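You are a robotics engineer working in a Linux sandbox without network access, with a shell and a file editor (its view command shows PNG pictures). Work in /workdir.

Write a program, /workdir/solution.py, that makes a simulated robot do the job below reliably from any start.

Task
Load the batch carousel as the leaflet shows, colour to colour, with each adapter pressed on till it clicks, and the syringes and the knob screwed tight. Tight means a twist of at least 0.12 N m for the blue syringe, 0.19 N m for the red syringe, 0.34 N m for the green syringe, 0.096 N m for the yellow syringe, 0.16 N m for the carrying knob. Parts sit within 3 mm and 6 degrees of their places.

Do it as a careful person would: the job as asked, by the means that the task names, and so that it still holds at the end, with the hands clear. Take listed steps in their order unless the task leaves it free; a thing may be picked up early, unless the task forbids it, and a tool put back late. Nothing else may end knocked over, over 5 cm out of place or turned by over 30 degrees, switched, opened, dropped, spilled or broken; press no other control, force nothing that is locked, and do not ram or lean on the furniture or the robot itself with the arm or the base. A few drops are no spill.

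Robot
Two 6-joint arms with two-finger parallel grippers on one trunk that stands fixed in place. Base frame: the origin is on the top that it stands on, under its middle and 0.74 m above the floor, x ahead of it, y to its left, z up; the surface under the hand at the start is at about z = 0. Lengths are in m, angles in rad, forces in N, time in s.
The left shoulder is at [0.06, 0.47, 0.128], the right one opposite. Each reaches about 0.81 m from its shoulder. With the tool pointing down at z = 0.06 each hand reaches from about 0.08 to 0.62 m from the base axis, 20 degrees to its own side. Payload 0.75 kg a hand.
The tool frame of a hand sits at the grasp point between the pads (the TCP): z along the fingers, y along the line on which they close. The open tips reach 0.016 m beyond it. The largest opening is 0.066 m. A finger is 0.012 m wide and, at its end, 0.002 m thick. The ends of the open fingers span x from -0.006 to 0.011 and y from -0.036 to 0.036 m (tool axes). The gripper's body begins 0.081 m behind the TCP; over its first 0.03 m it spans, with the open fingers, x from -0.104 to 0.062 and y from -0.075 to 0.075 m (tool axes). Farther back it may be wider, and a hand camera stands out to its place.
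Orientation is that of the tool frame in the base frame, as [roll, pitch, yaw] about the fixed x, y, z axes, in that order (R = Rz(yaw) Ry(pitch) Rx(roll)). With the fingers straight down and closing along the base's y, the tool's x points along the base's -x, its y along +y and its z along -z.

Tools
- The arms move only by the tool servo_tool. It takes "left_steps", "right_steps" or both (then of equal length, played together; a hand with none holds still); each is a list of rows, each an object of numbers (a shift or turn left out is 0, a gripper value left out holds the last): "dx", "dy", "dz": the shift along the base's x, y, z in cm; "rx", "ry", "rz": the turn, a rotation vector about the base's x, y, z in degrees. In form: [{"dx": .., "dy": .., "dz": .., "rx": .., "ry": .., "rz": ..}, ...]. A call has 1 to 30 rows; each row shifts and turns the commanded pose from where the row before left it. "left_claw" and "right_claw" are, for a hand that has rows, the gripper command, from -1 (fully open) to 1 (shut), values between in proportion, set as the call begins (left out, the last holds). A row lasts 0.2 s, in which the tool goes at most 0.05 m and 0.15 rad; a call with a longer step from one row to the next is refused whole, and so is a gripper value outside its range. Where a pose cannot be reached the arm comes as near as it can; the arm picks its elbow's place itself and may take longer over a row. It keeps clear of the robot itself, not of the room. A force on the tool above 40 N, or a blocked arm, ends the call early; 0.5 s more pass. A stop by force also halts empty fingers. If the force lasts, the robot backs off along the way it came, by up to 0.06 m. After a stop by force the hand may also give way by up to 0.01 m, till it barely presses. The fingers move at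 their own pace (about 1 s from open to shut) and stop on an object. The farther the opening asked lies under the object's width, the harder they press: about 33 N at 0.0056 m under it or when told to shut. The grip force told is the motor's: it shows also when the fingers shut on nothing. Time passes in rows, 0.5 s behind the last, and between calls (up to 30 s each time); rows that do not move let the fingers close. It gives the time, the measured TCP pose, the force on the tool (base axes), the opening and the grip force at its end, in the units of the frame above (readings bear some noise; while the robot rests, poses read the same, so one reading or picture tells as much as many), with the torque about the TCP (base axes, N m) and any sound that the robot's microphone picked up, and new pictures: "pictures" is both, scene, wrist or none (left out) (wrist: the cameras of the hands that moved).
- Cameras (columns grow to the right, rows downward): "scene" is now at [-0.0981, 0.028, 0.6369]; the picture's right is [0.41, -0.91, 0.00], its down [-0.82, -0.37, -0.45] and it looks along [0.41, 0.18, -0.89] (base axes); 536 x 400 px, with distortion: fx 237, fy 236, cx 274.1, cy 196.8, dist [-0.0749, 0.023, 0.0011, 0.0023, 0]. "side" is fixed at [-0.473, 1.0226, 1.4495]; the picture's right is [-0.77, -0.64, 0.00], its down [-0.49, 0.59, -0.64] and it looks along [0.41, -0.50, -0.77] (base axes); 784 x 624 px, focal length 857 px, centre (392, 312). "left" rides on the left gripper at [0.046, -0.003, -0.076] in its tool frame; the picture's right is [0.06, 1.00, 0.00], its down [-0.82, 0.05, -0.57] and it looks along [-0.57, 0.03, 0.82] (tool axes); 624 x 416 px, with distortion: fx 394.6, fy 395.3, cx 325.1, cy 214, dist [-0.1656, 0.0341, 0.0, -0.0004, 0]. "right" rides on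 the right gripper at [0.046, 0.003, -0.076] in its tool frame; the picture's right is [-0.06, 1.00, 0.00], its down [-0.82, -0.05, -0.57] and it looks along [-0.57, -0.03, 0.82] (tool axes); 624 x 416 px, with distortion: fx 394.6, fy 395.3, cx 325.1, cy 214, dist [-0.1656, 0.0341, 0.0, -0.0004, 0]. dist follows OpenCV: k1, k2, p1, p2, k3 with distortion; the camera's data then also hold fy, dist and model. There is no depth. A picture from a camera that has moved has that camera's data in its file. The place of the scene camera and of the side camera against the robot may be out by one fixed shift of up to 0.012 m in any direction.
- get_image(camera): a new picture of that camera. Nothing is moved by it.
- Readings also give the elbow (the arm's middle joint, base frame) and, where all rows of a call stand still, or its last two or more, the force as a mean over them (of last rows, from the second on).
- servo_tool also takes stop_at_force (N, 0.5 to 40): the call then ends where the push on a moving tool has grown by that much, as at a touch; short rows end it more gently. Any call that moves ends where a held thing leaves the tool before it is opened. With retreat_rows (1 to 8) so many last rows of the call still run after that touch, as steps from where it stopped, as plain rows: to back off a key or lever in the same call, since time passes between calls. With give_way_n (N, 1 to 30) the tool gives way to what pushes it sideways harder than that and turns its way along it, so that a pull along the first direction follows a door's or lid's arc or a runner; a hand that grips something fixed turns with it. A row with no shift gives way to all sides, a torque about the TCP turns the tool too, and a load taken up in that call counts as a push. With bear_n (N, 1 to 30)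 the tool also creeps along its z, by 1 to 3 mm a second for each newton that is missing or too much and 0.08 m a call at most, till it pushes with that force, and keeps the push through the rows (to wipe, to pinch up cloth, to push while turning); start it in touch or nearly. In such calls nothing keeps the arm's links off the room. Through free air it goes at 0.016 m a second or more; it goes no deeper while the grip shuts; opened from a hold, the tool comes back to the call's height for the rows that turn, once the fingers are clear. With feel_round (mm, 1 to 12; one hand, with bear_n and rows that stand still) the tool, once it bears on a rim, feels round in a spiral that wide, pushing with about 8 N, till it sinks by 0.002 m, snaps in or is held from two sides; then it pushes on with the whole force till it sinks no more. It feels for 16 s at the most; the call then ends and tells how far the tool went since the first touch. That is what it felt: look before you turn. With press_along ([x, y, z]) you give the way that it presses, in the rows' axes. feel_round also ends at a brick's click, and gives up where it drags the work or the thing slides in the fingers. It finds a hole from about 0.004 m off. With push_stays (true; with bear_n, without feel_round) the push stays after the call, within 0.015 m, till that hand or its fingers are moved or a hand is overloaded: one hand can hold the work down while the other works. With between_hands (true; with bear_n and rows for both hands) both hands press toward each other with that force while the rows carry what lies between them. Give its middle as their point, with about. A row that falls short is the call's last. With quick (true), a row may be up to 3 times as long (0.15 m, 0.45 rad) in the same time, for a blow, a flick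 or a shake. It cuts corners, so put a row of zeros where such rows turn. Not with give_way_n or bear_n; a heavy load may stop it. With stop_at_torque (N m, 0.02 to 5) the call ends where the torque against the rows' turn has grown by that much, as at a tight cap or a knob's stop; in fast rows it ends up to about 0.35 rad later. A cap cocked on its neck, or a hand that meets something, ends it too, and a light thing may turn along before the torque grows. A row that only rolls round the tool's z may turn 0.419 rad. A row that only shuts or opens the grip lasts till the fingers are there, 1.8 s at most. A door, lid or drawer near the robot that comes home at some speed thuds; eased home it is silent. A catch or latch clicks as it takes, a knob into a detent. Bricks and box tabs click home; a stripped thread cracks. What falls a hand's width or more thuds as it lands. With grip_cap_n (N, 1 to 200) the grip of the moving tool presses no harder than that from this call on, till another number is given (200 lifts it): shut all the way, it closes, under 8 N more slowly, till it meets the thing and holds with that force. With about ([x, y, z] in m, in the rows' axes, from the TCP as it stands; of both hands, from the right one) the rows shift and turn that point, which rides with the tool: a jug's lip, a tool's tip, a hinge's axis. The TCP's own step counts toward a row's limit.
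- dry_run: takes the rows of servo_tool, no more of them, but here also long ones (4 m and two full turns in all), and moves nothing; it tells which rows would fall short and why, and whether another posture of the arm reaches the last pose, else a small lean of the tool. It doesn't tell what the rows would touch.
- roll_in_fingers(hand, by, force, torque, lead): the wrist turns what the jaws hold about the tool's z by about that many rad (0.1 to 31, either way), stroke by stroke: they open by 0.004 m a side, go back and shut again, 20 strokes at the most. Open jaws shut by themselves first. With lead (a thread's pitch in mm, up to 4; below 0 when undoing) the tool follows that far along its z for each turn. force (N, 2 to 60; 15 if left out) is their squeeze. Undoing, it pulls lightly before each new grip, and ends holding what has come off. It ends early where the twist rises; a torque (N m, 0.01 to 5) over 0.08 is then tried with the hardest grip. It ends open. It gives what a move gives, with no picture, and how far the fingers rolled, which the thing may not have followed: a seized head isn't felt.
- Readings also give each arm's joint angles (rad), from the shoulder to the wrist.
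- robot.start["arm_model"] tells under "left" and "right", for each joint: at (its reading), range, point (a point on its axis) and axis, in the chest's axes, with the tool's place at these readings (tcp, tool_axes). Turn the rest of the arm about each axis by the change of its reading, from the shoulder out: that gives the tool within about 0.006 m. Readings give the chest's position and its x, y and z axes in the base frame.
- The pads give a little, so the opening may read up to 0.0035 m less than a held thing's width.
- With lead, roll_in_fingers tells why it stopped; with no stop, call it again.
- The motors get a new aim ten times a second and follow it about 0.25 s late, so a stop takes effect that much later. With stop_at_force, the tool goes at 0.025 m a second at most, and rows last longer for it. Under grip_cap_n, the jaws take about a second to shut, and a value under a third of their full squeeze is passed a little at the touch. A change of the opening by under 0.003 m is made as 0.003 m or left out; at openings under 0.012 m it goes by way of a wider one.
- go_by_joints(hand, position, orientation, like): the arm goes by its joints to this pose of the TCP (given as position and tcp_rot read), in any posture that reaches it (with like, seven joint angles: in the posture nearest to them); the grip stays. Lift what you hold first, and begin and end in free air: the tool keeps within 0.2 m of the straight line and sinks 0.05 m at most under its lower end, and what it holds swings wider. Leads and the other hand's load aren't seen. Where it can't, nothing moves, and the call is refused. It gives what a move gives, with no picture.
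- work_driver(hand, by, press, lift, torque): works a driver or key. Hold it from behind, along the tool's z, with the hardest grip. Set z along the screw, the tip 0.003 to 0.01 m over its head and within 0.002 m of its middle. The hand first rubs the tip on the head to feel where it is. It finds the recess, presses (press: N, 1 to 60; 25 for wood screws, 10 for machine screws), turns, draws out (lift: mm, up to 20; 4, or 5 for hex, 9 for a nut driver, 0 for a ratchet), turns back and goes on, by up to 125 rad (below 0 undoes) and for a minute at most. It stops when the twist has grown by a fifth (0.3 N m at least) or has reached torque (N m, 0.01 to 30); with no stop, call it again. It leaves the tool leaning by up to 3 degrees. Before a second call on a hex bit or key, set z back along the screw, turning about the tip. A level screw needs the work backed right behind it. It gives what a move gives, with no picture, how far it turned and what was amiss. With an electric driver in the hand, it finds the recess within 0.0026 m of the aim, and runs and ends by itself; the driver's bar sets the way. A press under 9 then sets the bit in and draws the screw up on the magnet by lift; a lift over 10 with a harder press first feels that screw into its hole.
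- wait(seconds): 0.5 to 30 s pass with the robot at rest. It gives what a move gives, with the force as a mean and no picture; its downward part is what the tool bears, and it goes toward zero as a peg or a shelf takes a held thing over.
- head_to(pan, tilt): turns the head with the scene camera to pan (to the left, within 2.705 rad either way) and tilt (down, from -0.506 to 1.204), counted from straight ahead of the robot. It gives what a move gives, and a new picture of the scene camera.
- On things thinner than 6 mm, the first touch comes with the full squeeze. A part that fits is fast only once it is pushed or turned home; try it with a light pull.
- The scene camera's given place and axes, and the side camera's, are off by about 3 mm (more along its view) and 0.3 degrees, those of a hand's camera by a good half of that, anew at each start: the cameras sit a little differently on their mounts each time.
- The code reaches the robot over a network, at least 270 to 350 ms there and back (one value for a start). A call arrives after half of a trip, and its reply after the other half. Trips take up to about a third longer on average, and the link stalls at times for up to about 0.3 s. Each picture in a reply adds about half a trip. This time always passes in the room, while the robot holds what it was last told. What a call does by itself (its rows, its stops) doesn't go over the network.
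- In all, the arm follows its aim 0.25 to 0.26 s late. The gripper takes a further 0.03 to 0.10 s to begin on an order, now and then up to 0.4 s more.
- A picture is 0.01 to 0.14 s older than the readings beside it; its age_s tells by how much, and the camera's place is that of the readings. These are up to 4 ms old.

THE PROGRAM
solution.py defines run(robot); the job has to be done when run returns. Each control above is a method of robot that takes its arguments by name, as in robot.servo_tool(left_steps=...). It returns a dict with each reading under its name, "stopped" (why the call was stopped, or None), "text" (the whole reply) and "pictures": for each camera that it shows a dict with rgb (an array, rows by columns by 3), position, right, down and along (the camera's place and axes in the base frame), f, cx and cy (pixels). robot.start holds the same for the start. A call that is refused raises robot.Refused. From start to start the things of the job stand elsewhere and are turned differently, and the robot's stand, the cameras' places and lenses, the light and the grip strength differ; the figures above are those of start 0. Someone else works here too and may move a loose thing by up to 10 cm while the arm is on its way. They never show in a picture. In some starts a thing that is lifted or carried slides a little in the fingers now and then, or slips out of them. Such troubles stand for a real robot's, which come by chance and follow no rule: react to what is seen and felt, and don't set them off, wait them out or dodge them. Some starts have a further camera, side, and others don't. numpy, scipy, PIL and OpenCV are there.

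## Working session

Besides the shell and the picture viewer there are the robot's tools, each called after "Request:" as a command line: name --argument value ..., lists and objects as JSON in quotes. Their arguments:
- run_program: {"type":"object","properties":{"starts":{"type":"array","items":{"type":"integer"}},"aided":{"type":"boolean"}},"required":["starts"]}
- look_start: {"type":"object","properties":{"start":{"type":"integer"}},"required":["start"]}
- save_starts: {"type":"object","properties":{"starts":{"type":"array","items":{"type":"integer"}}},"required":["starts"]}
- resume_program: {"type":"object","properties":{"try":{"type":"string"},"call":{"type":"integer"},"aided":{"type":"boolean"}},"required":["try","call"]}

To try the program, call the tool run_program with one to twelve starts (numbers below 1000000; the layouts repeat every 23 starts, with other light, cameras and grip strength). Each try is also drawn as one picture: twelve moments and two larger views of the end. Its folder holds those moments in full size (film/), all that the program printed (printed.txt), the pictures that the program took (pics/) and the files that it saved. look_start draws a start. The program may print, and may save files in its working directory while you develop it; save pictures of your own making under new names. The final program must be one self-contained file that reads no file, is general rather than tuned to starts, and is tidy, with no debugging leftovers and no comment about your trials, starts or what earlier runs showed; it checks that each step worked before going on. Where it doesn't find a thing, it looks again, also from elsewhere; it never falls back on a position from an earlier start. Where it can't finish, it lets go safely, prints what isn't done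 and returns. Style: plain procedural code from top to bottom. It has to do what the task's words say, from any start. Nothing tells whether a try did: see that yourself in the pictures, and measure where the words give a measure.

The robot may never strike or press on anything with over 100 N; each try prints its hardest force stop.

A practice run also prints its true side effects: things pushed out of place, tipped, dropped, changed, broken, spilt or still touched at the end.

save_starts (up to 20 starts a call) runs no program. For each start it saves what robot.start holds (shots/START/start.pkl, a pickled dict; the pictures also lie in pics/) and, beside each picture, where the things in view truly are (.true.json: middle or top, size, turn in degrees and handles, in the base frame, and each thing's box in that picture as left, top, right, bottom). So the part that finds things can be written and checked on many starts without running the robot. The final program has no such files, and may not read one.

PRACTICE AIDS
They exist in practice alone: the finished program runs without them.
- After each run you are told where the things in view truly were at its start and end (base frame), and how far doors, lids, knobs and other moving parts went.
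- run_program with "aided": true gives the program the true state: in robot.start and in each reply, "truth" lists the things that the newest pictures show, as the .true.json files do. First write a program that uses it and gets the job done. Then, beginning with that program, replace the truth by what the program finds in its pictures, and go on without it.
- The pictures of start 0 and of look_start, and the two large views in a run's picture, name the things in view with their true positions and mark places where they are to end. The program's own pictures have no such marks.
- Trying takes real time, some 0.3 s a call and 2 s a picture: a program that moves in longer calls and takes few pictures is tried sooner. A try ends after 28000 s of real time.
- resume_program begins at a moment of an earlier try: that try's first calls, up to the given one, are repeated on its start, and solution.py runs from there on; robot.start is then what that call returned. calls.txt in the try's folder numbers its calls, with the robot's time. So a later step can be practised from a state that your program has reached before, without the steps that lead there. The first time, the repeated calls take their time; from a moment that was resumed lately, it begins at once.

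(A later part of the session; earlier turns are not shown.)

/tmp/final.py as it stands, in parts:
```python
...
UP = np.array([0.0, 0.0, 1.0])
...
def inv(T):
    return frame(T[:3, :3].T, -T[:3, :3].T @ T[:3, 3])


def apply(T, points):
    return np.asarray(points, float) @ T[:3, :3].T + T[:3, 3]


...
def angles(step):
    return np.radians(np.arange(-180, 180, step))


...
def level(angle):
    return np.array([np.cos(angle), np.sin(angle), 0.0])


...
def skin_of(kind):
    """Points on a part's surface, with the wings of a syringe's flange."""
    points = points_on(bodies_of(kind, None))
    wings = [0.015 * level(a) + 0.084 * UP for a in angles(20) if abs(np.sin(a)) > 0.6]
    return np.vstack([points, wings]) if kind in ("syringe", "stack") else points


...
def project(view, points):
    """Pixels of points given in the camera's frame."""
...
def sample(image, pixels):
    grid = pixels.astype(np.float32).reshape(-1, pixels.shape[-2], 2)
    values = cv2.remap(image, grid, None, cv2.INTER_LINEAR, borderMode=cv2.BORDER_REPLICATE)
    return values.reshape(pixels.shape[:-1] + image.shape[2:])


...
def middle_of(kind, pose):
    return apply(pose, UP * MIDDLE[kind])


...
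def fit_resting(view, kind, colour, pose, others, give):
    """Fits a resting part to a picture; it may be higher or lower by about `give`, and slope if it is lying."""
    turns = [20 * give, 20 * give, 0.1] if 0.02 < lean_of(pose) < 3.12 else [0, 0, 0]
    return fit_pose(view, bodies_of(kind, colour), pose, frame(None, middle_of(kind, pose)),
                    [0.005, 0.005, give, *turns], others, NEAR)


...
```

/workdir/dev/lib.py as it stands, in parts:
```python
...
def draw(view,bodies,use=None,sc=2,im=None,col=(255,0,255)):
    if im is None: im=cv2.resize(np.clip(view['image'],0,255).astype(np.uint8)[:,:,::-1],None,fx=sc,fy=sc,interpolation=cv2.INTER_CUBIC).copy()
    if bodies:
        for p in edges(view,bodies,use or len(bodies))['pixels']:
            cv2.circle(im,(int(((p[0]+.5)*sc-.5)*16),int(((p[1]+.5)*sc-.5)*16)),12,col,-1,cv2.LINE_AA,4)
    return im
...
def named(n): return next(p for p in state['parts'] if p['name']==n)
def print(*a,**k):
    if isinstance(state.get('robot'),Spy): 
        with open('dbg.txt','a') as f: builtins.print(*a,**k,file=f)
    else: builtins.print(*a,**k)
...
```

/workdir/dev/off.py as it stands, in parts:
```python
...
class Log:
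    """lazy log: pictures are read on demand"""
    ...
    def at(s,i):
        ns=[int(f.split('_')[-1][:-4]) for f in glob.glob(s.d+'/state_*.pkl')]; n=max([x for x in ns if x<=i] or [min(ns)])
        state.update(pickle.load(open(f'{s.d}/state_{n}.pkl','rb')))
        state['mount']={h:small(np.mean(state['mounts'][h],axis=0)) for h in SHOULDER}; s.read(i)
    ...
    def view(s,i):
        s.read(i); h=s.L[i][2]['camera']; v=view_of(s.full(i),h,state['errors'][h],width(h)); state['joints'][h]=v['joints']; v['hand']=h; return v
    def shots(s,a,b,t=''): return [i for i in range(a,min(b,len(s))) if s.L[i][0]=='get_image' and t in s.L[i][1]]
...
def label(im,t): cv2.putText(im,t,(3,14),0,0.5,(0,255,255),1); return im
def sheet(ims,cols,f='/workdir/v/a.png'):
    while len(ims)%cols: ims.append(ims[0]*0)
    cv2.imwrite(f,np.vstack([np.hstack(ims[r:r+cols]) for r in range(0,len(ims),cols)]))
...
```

```bash
cd /workdir; grep -n "" runs/039_start133/dbg.txt | sed -n '/green cup 2/,$p' | grep -v -E "host|carousel \[|detour" | cut -c1-130 | awk '/green cup|set down|held|pick|errs/' | head -70
```

```text
39:green cup 223 596
40:   see green cup [-0.1 -0.2 -1. ] 11.9 0.0 0.99 139
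41:   pick left cost 0.02 slant 0.0 open 56 225
42:   see green cup [ 1.5 -2.8 -0. ] 11.9 0.0 0.0 190
43:the green cup has moved
47:   pick left cost 0.06 slant 0.0 open 56 234
49:   held [-0.1 -0.5 -0.1 -0.  -0.1  0. ] 0.98 0.98 173 width 0.0406 243 173 173
51:   held [-0.4 -0.4  0.1  0.1  0.   0. ] 0.97 0.97 116 width 0.0406 246 116 116
55:   held [-0.3 -0.2  0.2 -0.1 -0.  -0. ] 1.0 1.0 76 width 0.0406 251 76 76
60:   pick left cost 0.25 slant 0.0 open 56 259
62:   held [-0.   0.3 -0.   0.2 -0.   0. ] 0.99 0.99 197 width 0.0406 267 197 197
64:   held [ 0.9  0.   0.4 -0.1 -0.1 -0. ] 0.98 0.98 149 width 0.0406 270 149 149
68:   held [ 0.5  0.3 -0.3 -0.  -0.1 -0. ] 0.99 0.99 92 width 0.0406 277 92 92
73:   pick left cost 0.09 slant 0.0 open 56 283
75:   held [-0.5 -0.5 -0.2  0.1 -0.  -0. ] 0.99 0.99 149 width 0.0406 293 149 149
77:   held [ 0.4 -0.5  0.3 -0.  -0.1 -0. ] 0.98 0.98 119 width 0.0406 296 119 119
81:   held [-0.2 -0.2  0.7  0.1 -0.  -0. ] 0.96 0.96 73 width 0.0406 302 73 73
84:green cup 306 756
86:   seated green cup [0. 0. 0. 0. 0. 0.] 0.0 0.0 0 0.89
87:   found green cup [376. 139.  31.] 0.0 0
89:   see green cup [2.4 7.4 0.1] 31.1 0.0 0.58 55
90:   pick left cost 0.43 slant 0.0 open 56 311
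91:   see green cup [-0.9  1.8  0.3] 31.4 0.0 0.63 75
93:the left hand did not get hold of the green cup
94:green cup 321 785
96:   seated green cup [0. 0. 0. 0. 0. 0.] 0.0 0.0 0 0.0
98:   seated green cup [-0.5 -0.7 -0.3  0.  -0.   0. ] 0.0 0.0 0 0.0
100:   seated green cup [-0.6  0.5 -0.3 -0.  -0.   0. ] 0.0 0.0 0 0.0
101:the green cup is not seen in its place
102:   see green cup [ 3.1 -3.3 -0. ] 31.3 0.0 0.3 23
105:   seated green cup [0. 0. 0. 0. 0. 0.] 0.0 0.0 0 0.0
107:   seated green cup [-1.4 -1.6 -1.2  0.1 -0.1 -0. ] 0.0 0.0 0 0.0
109:   seated green cup [-1.5  1.4 -1.1 -0.1 -0.1  0. ] 0.0 0.0 0 0.0
111:   seated green cup [0. 0. 0. 0. 0. 0.] 0.0 0.0 0 0.01
113:   seated green cup [ 0.4  0.3 -0.2 -0.   0.   0. ] 0.0 0.0 0 0.0
115:   seated green cup [-0.2  1.3 -0.7 -0.1 -0.  -0. ] 0.0 0.0 0 0.0
117:   seated green cup [-1.6 -0.1 -0.9  0.  -0.1  0. ] 0.0 0.0 0 0.0
119:   seated green cup [ 0.  0.  0.  0. -0.  0.] 0.0 0.0 16 0.0
121:   seated green cup [0. 0. 0. 0. 0. 0.] 0.0 0.0 0 0.42
123:   seated green cup [0. 0. 0. 0. 0. 0.] 0.0 0.0 0 0.0
125:   seated green cup [ 0.  0.  0. -0. -0. -0.] 0.0 0.0 0 0.01
127:   seated green cup [-1.8 -1.  -1.   0.  -0.1  0. ] 0.0 0.0 0 0.0
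128:   found green cup [431. 462.  11.] 180.0 0.82
129:   see green cup [-1.  -0.4  0.9] 11.9 180.0 1.0 119
130:   pick left cost 3.42 slant 0.0 open 56 359
131:   see green cup [0.4 0.2 0.6] 12.5 180.0 0.7 210
132:   held [-0.9 -0.2  0.   0.   2.7 -0. ] 0.68 0.73 153 width 0.041 371 137 153
133:   set down [190. 260.  24.] 180.0 0.43
135:   see green cup [ 0.5 -1.5  0.8] 11.8 180.0 1.0 119
136:   pick left cost 3.22 slant 30.0 open 56 381
137:   see green cup [-0.   0.1  0.5] 12.3 180.0 1.0 160
138:   held [-0.5  0.2 -0.1 -0.  -0.  -0. ] 1.0 1.0 118 width 0.0406 391 118 118
139:   set down [127. 265.  24.] 180.0 0.15
140:   see green cup [-0.3 -1.   1.1] 12.1 180.0 0.92 119
141:   pick left cost 3.22 slant 30.0 open 56 400
142:   see green cup [ 0.3  0.  -0. ] 12.1 180.0 1.0 160
143:   held [-0.2 -0.3  0.1 -0.  -0.  -0. ] 1.0 1.0 119 width 0.04 409 119 119
144:   set down [ 94. 205.  24.] 180.0 0.17
145:   see green cup [-0.6  0.5  1.1] 12.1 180.0 0.93 119
146:   pick left cost 3.22 slant 30.0 open 56 419
147:   see green cup [-0.2  0.2  0.3] 12.4 180.0 1.0 159
148:   held [-0.1 -0.3  0.  -0.  -0.  -0. ] 1.0 1.0 117 width 0.0406 427 117 117
149:   set down [127. 265.  24.] 180.0 0.15
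150:   see green cup [-0.2  0.1  1.2] 12.2 180.0 0.95 119
151:   pick left cost 3.22 slant 30.0 open 56 436
152:   see green cup [-0.  -0.1  0.1] 12.3 180.0 1.0 160
153:   held [-0.1 -0.6  0.3 -0.  -0.  -0. ] 1.0 1.0 116 width 0.0397 444 116 116
154:   set down [158. 326.  24.] 180.0 0.17
155:   see green cup [-0.4  0.   1.2] 12.2 180.0 0.93 120
156:   pick left cost 3.23 slant 30.0 open 56 455
```

```bash
cd /workdir/dev; cat > v25.py <<'E'
from off import *
L=Log('039_start133'); L.at(220); ims=[]
I=[i for i in L.shots(215,420) if 'green cup' in L[i][1] or L[i][1] in('look','everywhere')]
for i in I[:20]: ims.append(label(cv2.resize(draw(L.view(i),[],sc=1),None,fx=.62,fy=.62),f'{i} {L[i][1]}'))
sheet(ims,5)
E
python3 v25.py
```

```text
(no output)
```

View /workdir/v/a.png

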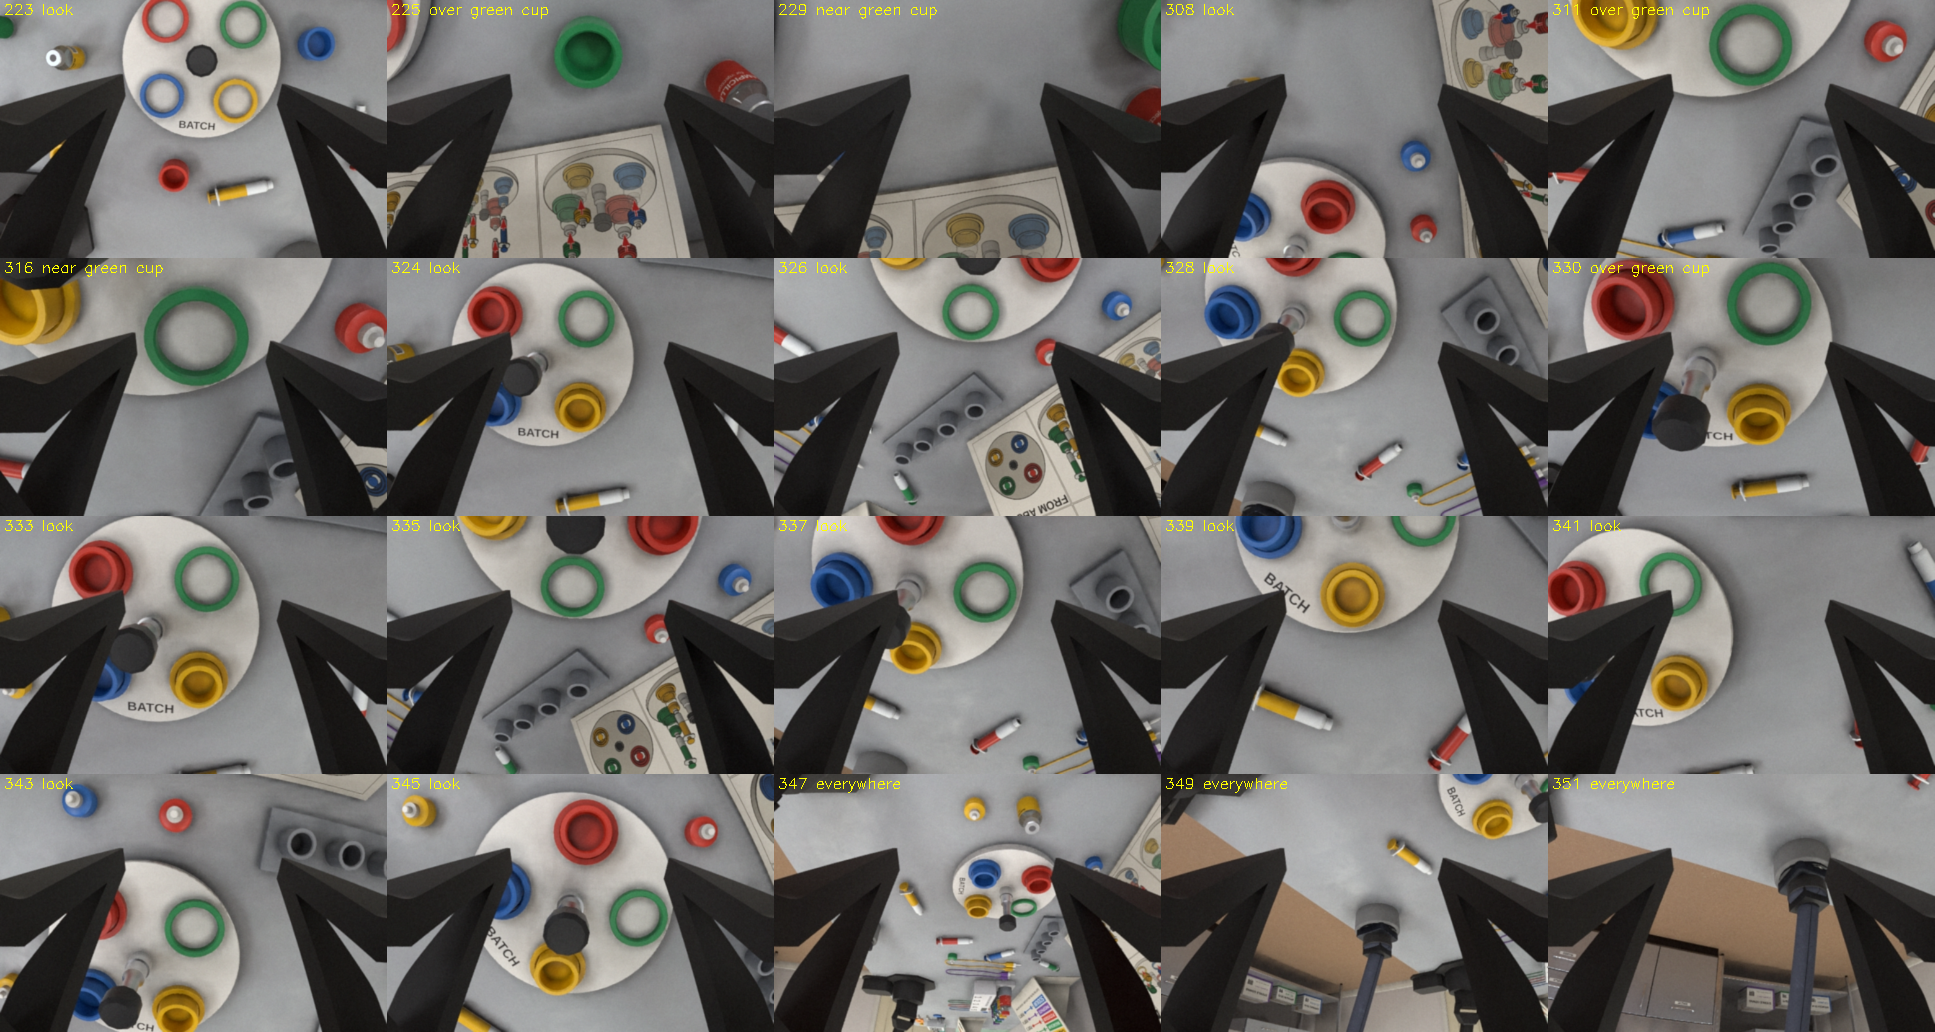

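```bash
cd /workdir/dev; cat > v26.py <<'E'
from off import *
import re
def hollow(view,pose):
    top=middle_of('cup',pose)*[1,1,0]+UP*(apply(pose,skin_of('cup'))[:,2].max())
    rim,hole=(project(view,apply(inv(view['pose']),[top+r*level(a) for a in angles(15)])) for r in (0.019,0.013))
    ok=(sample(view['free'],rim)>3)&(sample(view['free'],hole)>3)
    a,b=(sample(view['image'],p).sum(1) for p in (rim,hole))
    return np.abs(np.log(b/a))[ok].mean(),np.median(np.log(a/b)[ok]),ok.sum()
R={}
for d in sorted(glob.glob('/workdir/runs/03[789]_start*')):
    L=Log(d)
    for i in L.shots(60,520,' cup'):
        t=L[i][1]
        if not t.startswith(('over','near')): continue
        L.at(i); v=L.view(i); p=named(t[5:])
        if p['pose'] is None or p['seated'] or p['hand']: continue
        pose,q,c=fit_resting(v,'cup',p['colour'],p['pose'],[],0.001); pose,q,c=fit_resting(v,'cup',p['colour'],pose,[],0.001)
        if q>0.6: R.setdefault(t,[]).append(hollow(v,pose))
for k,v in sorted(R.items()): v=np.array(v); print(k,len(v),np.percentile(v[:,0],[0,10,50]).round(3),np.percentile(v[:,1],[0,10,50]).round(3),v[:,2].min())
E
python3 v26.py; cd ..; for s in 124 125; do grep -B22 -A8 "could not be approached" runs/039_start$s/dbg.txt | cut -c1-110 | tail -24; echo; done
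```

```text
near blue cup 36 [0.48 0.51 0.55] [0.31 0.41 0.52] 24.0
near green cup 36 [0.54 0.56 0.62] [0.4  0.43 0.58] 24.0
near red cup 36 [0.46 0.51 0.55] [0.35 0.39 0.5 ] 24.0
near yellow cup 36 [0.37 0.39 0.42] [0.22 0.24 0.35] 24.0
over blue cup 36 [0.57 0.58 0.62] [0.53 0.56 0.59] 24.0
over green cup 37 [0.62 0.64 0.68] [0.57 0.6  0.66] 24.0
over red cup 36 [0.55 0.57 0.61] [0.49 0.53 0.59] 24.0
over yellow cup 36 [0.47 0.48 0.51] [0.41 0.41 0.46] 24.0
   detour left 3 0.24 [33.  5.]
   see red vial [-0.6  0.2  1.6] 21.6 0.0 1.0 26
   detour left 3 0.23 [ 3. 27.]
   carousel [ 0.  0. -0.] [0.0, 0.0] 0
   seated red vial [ 0.  0.  0. -0. -0. -0.] 0.0 0.0 0 0.0
   found red vial [512. 450.  20.] 0.0 0.82
   detour left 3 0.19 [34.  5.]
   see red vial [-0.4  0.2  1.9] 21.9 0.0 1.0 27
   detour left 3 0.23 [ 3. 27.]
   carousel [ 0.  0. -0.] [0.0, 0.0] 0
   seated red vial [ 0.  0.  0. -0. -0. -0.] 0.0 0.0 0 0.0
   detour left 3 0.1 [24. 35.]
   found red vial [512. 451.  20.] 0.0 0.79
   detour left 3 0.19 [37.  5.]
   see red vial [-0.4 -0.3  1.6] 21.6 0.0 1.0 26
the red vial could not be approached
blue vial 410 1099
   see blue vial [-1.9  1.8  0.6] 20.6 0.0 0.88 106
   pick left cost 0.02 slant 0.0 open 44 412
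   see blue vial [-0.2  0.2  0.8] 21.3 0.0 0.88 149
   held [ 0.1  0.6 -0.2  0.1 -0.3 -0. ] 0.98 0.98 150 width 0.0281 421 150 150
   held [ 0.4 -0.6 -0.1  0.1 -0.2  0. ] 0.97 0.97 158 width 0.0281 423 158 158
   carousel [ 0.6  0.2 -0. ] [0.98] 250
   host [ 0.  0. -0.] 0.0 0

   seated red vial [ 0.  0.  0.  0. -0.  0.] 0.0 0.0 0 0.0
   found red vial [491. 474.  20.] 0.0 0.82
   see red vial [ 0.4 -0.8  2.7] 22.8 0.0 1.0 27
   carousel [ 0.8 -1.5 -2.3] [0.77] 52
   seated red vial [ 0.  0.  0.  0. -0.  0.] 0.0 0.0 0 0.2
   found red vial [492. 475.  20.] 0.0 0.72
   see red vial [-0.4 -0.9  2.5] 22.6 0.0 1.0 27
   carousel [ 0.7 -1.7 -2.4] [0.79] 48
   seated red vial [ 0.  0.  0.  0. -0.  0.] 0.0 0.0 0 0.25
   found red vial [491. 475.  20.] 0.0 0.72
   see red vial [-0.3 -0.9  2.4] 22.4 0.0 1.0 27
   carousel [ 0.9 -1.5 -2.4] [0.76] 51
   seated red vial [ 0.  0.  0.  0. -0.  0.] 0.0 0.0 0 0.25
   found red vial [492. 475.  20.] 0.0 0.72
   see red vial [-0.6 -0.8  2.5] 22.6 0.0 1.0 27
the red vial could not be approached
yellow vial 420 1026
   see yellow vial [-2.1  1.   1.6] 21.6 0.0 0.99 107
   pick left cost 0.02 slant 0.0 open 44 422
   see yellow vial [ 0.3  0.1 -0.2] 21.4 0.0 0.97 152
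   held [ 0.1 -0.7 -0.3  0.  -0.2  0. ] 0.99 0.99 150 width 0.0286 434 150 150
   detour left 3 0.39 [64. 29.]
   held [-0.   0.2  0.3  0.1 -0.3  0. ] 0.96 0.96 191 width 0.0286 437 191 191
   carousel [-0.4  0.1 -0. ] [0.93] 215
```

```bash
cd /workdir; wc -l src/*; cat src/p3_vision.py
```

```text
  119 src/p1_base.py
   91 src/p2_models.py
  230 src/p3_vision.py
  222 src/p4_arm.py
  180 src/p5_find.py
  188 src/p6_plan.py
  217 src/p7_survey.py
  339 src/p8_moves.py
  483 src/p9_job.py
 2069 total
# ---------------------------------------------------------------- pictures and outline fitting

# How many pixels away an outline is sought in each round of a fit.
NEAR, FAR = (8, 4, 2), (24, 14, 8, 5, 3, 2)


def make_view(picture):
    """A white-balanced picture with its lens data."""
    rgb = picture["rgb"].astype(np.float32)
    some = rgb[::3, ::3].reshape(-1, 3)
    bright = some.mean(1)
    grey = (bright > 80) & (some.max(1) < 245) & (np.ptp(some, axis=1) < 0.3 * bright)
    cast = np.median(some[grey] / bright[grey, None], axis=0) if grey.sum() > 200 else np.ones(3)
    u, _, v = np.linalg.svd(np.column_stack([picture["right"], picture["down"], picture["along"]]))
    return {"image": cv2.GaussianBlur(rgb / cast.astype(np.float32), (0, 0), 0.7),
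            "free": np.full(rgb.shape[:2], 99, np.float32), "pose": frame(u @ v, picture["position"]),
            "f": np.array([picture["f"], picture.get("fy", picture["f"])]),
            "centre": np.array([picture["cx"], picture["cy"]]) - 0.5,
            "dist": np.array(picture.get("dist", np.zeros(5)), float)}


def distance_from_fingers(view, opening):
    """For each pixel of a hand's picture, how many pixels it lies from that hand's fingers."""
    covered = np.zeros(view["free"].shape, np.uint8)
    for side in (-1, 1):
        corners = [(x * breadth, side * (opening / 2 + y), z) for x in (-1, 1)
                   for z, breadth, ys in ((0.018, 0.008, (-0.001, 0.005)), (-0.035, 0.028, (0.002, 0.034)),
                                          (-0.06, 0.028, (0.003, 0.045))) for y in ys]
        pixels = project(view, apply(inv(view["in_tool"]), corners))
        cv2.fillConvexPoly(covered, cv2.convexHull(pixels.astype(np.int32)), 1)
    dull = (view["image"].max(2) < 85) & (np.ptp(view["image"], axis=2) < 22)
    fingers = cv2.morphologyEx(covered & dull, cv2.MORPH_OPEN, np.ones((3, 3)))
    return cv2.distanceTransform(1 - fingers, cv2.DIST_L2, 3)


def project(view, points):
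    """Pixels of points given in the camera's frame."""
    x = points[..., :2] / np.maximum(points[..., 2:], 1e-3)
    k1, k2, p1, p2, k3 = view["dist"]
    r2 = np.minimum((x ** 2).sum(-1, keepdims=True), 2.5)
    a, b = x[..., :1], x[..., 1:]
    skew = np.concatenate([2 * p1 * a * b + p2 * (r2 + 2 * a * a), p1 * (r2 + 2 * b * b) + 2 * p2 * a * b], -1)
    return (x * (1 + r2 * (k1 + r2 * (k2 + r2 * k3))) + skew) * view["f"] + view["centre"]


def rays(view, pixels):
    """Lines of sight of pixels in the camera's frame."""
    pixels = np.asarray(pixels, float)
    x = (pixels - view["centre"]) / view["f"]
    one = np.ones(pixels.shape[:-1] + (1,))
    for _ in range(10):
        x = x + (pixels - project(view, np.concatenate([x, one], -1))) / view["f"]
    return np.concatenate([x, one], -1)


def sample(image, pixels):
    grid = pixels.astype(np.float32).reshape(-1, pixels.shape[-2], 2)
    values = cv2.remap(image, grid, None, cv2.INTER_LINEAR, borderMode=cv2.BORDER_REPLICATE)
    return values.reshape(pixels.shape[:-1] + image.shape[2:])


def cast_rays(sights, bodies):
    """Depth and material that lines of sight meet among (solid, pose in the camera's frame) bodies."""
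    depth, material = np.full(len(sights), np.inf), np.full(len(sights), TABLE)
    for body, T in bodies:
        eye, d, profile = -T[:3, :3].T @ T[:3, 3], sights @ T[:3, :3], body["profile"]
        middle = (profile[:, 1].max() + profile[:, 1].min()) / 2
        away = eye - UP * middle
        size = (profile[:, 0] ** 2 + (profile[:, 1] - middle) ** 2).max()
        near = np.nonzero(away @ away - (d @ away) ** 2 / (d * d).sum(1) < size * 1.01)[0]
        if not len(near):
            continue
        d = d[near]
        (r0, z0), (r1, z1) = profile[:-1].T, profile[1:].T
        flat = np.abs(z1 - z0) < 1e-7
        slope = (r1 - r0) / np.where(flat, 1, z1 - z0)
        r, dr = r0 + slope * (eye[2] - z0), slope * d[:, 2:]
        a = (d[:, :2] ** 2).sum(1, keepdims=True) - dr * dr
        b = (d[:, :2] @ eye[:2])[:, None] - r * dr
        with np.errstate(all="ignore"):
            root = np.sqrt(b * b - a * (eye[:2] @ eye[:2] - r * r))
            t = np.stack([(-b - root) / a, (-b + root) / a])
            z = eye[2] + t * d[:, 2:]
            wall = np.where((t > 0) & (z >= np.minimum(z0, z1)) & (z <= np.maximum(z0, z1)), t, np.inf).min(0)
            t = (z0 - eye[2]) / d[:, 2:]
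            r = np.hypot(eye[0] + t * d[:, :1], eye[1] + t * d[:, 1:2])
            face = np.where((t > 0) & (r >= np.minimum(r0, r1)) & (r <= np.maximum(r0, r1)), t, np.inf)
        t = np.where(flat, face, wall)
        first, t = t.argmin(1), t.min(1)
        closer = t < depth[near]
        depth[near[closer]], material[near[closer]] = t[closer], body["material"][first[closer]]
    return depth, material


def outline(view, body, T, gap):
    """Points on a body's rims and side contours, gap pixels apart, with their tangents (its own frame)."""
    profile, eye, out = body["profile"], -T[:3, :3].T @ T[:3, 3], []
    for i, (r, z) in enumerate(profile):
        density = view["f"][0] / max(length(eye - UP * z), 0.03) / gap
        if r > 0:
            a = np.linspace(0, 2 * np.pi, int(np.clip(2 * np.pi * r * density, 12, 160)), endpoint=False)
            out.append(np.column_stack([r * np.cos(a), r * np.sin(a), a * 0 + z, -np.sin(a), np.cos(a), a * 0]))
        dr, dz = profile[min(i + 1, len(profile) - 1)] - profile[i]
        if abs(dz) < 1e-6:
            continue
        cosine = (dz * r - dr * (z - eye[2])) / (dz * max(length(eye[:2]), 1e-6))
        if abs(cosine) < 1:
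            count = max(1, int(np.hypot(dr, dz) * density))
            share = (np.arange(count)[:, None] + 0.5) / count
            for a in heading(eye) + np.arccos(cosine) * np.array([1, -1]):
                step = dr * level(a) + dz * UP
                out.append(np.hstack([r * level(a) + z * UP + share * step, share * 0 + unit(step)]))
    return np.vstack(out)


def edges(view, bodies, use, gap=3.0):
    """Where the first `use` bodies should show a border between two materials."""
    lines = [outline(view, body, T, gap) for body, T in bodies[:use]]
    owner = np.repeat(np.arange(len(lines)), [len(line) for line in lines])
    own = np.vstack(lines)[:, :3]
    points = np.vstack([apply(T, line[:, :3]) for line, (_, T) in zip(lines, bodies)])
    ahead = points + 1e-4 * np.vstack([line[:, 3:] @ T[:3, :3].T for line, (_, T) in zip(lines, bodies)])
    pixels = project(view, points)
    keep = (points[:, 2] > 0.02) & (pixels > 3).all(1) & (pixels < np.array(view["free"].shape[::-1]) - 4).all(1)
    owner, own, points, ahead, pixels = owner[keep], own[keep], points[keep], ahead[keep], pixels[keep]
    normal = unit((project(view, ahead) - pixels)[:, ::-1] * [1, -1])
    sights = points / points[:, 2:]
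    across = unit(np.cross(ahead / ahead[:, 2:] - sights, UP)) / view["f"][0]
    depth, material = cast_rays(np.vstack([sights + k * across for k in (-0.05, 0.05, -2.5, 2.5)]), bodies)
    depth, material = depth.reshape(4, -1), material.reshape(4, -1)
    look = np.where(material[:2].min(0) < TABLE, np.minimum(material, TABLE), material)
    keep = (depth[:2].min(0) > points[:, 2] - 0.003) & (look[0] != look[1]) & (look[:2] == look[2:]).all(0)
    keep &= (material[:2].min(0) < TABLE) | (material[:2] != GLASS).all(0)
    before, after = material[0, keep], material[1, keep]
    tinted = np.minimum(before, after) < TABLE
    step = PAINT[after, 0] - PAINT[before, 0]
    return {"owner": owner[keep], "own": own[keep], "pixels": pixels[keep], "normal": normal[keep], "tinted": tinted,
            "contrast": np.where(tinted[:, None], unit(TINT[after] - TINT[before]), np.sign(step)[:, None] / 3),
            "signed": tinted | ((before != METAL) & (after != METAL)) | (np.maximum(before, after) >= RUBBER)}


def find_edges(view, edge, reach):
    """The picture's nearest matching border along each edge normal, with a weight."""
    s = np.arange(-reach - 1.5, reach + 1.6, 0.5)
    pixels = edge["pixels"][:, None] + s[None, :, None] * edge["normal"][:, None]
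    values = (sample(view["image"], pixels) * edge["contrast"][:, None]).sum(2)
    rise, s = (values[:, 4:] - values[:, :-4]) / 2, s[2:-2]
    rise = np.where(edge["signed"][:, None], rise, np.abs(rise))
    peak = (rise[:, 1:-1] >= rise[:, :-2]) & (rise[:, 1:-1] > rise[:, 2:]) & (sample(view["free"], pixels)[:, 3:-3] > 4)
    score = np.where(peak, rise[:, 1:-1], 0) * np.exp(-0.5 * (s[1:-1] / (0.8 * reach)) ** 2)
    j, i = score.argmax(1) + 1, np.arange(len(score))
    a, b, c = rise[i, j - 1], rise[i, j], rise[i, j + 1]
    offset = s[j] + 0.5 * np.clip(0.5 * (a - c) / np.minimum(a - 2 * b + c, -1e-6), -1, 1)
    return edge["pixels"] + offset[:, None] * edge["normal"], np.where(score.max(1) > 3, np.minimum(b / 12, 1), 0)


def fit_outline(view, scene, spread, use, reaches):
    """Fits the numbers x of scene(x), a list of bodies, to the picture; spread tells how far from 0 they may lie.

    Gives x, the share of the outline that matches, and the number of outline points in sight."""
    x = np.zeros(len(spread))
    for reach in reaches:
        edge = edges(view, scene(x), use)
        if len(edge["owner"]) < 8:
            return x, 0.0, 0
        found, weight = find_edges(view, edge, reach)

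        def misses(numbers):
            poses = np.array([T for _, T in scene(numbers)[:use]])[edge["owner"]]
            points = np.einsum("nij,nj->ni", poses[:, :3, :3], edge["own"]) + poses[:, :3, 3]
            return ((project(view, points) - found) * edge["normal"]).sum(1)

        miss = misses(x)
        slopes = np.column_stack([misses(x + d) - miss for d in np.diag(spread / 1000)]) * 1000
        step = np.zeros(len(x))
        for k in range(6):
            w = weight / (1 + ((miss + slopes @ step) / max(0.6, reach / 3 * 0.8 ** k)) ** 2) ** 2
            step = -np.linalg.solve(slopes.T @ (slopes * w[:, None]) + np.eye(len(x)),
                                    slopes.T @ (w * miss) + x / spread)
        x = x + step * spread
    in_sight = sample(view["free"], edge["pixels"]) > 4
    matches = (np.abs(miss + slopes @ step) < 1.2) & (weight > 0) & in_sight
    return x, matches.sum() / max(in_sight.sum(), 1), in_sight.sum()


def best_turn(view, bodies, use, reach):
    """The small turn of the camera's frame that lays an outline best on the picture, and the contrast along it."""
    edge = edges(view, bodies, use, gap=7)
    if len(edge["owner"]) < 8:
        return frame(), 0.0
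    best = np.zeros(2)
    for step, span in ((3, reach), (1, 3)):
        steps = np.arange(-span, span + 1, step)
        shifts = np.stack(np.meshgrid(steps, steps), -1).reshape(-1, 2) + best
        pixels, half = edge["pixels"] + shifts[:, None], (step / 2 + 1) * edge["normal"]
        rise = ((sample(view["image"], pixels + half) - sample(view["image"], pixels - half)) * edge["contrast"]).sum(2)
        rise = np.clip(np.where(edge["signed"], rise, 0.3 * np.abs(rise)), -40, 40)
        contrast = (rise * (sample(view["free"], pixels) > 3)).mean(1)
        best = shifts[contrast.argmax()]
    middle = edge["pixels"].mean(0)
    return frame(swing(rays(view, middle), rays(view, middle + best))), contrast.max()


def fit_pose(view, bodies, pose, pivot, spread, others, reaches, use=None):
    """Fits a thing's pose to a picture by shifting it along, and turning it about, the axes of the frame `pivot`.

    With `use`, only so many of its bodies count; the rest, like the others, just hide them.
    Gives the pose, the share of the outline that matches, and the number of outline points in sight."""
    camera, local = inv(view["pose"]), inv(pivot) @ pose
    others = placed(camera, others)
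    x, quality, count = fit_outline(view, lambda x: placed(camera @ pivot @ small(x) @ local, bodies) + others,
                                    np.maximum(spread, 1e-6), use or len(bodies), reaches)
    return small(six(pivot @ small(x) @ local)), quality, count


def evidence(fit):
    """How much a picture speaks for a fit: matching outline points count for it, the others against it."""
    _, quality, count = fit
    return count * (quality - 0.4)


def carousel_in_view(view, guess):
    """The empty carousel's pose in the camera's frame, from a rough guess, and how well it fits."""
    for span in (60, 12):
        guess = best_turn(view, placed(guess, CAROUSEL), len(CAROUSEL), span)[0] @ guess
    x, quality, _ = fit_outline(view, lambda x: placed(guess @ small(x), CAROUSEL), np.array([0.01] * 3 + [0.06] * 3),
                                len(CAROUSEL), (16, 12, 8, 5, 3, 2))
    return guess @ small(x), quality
```

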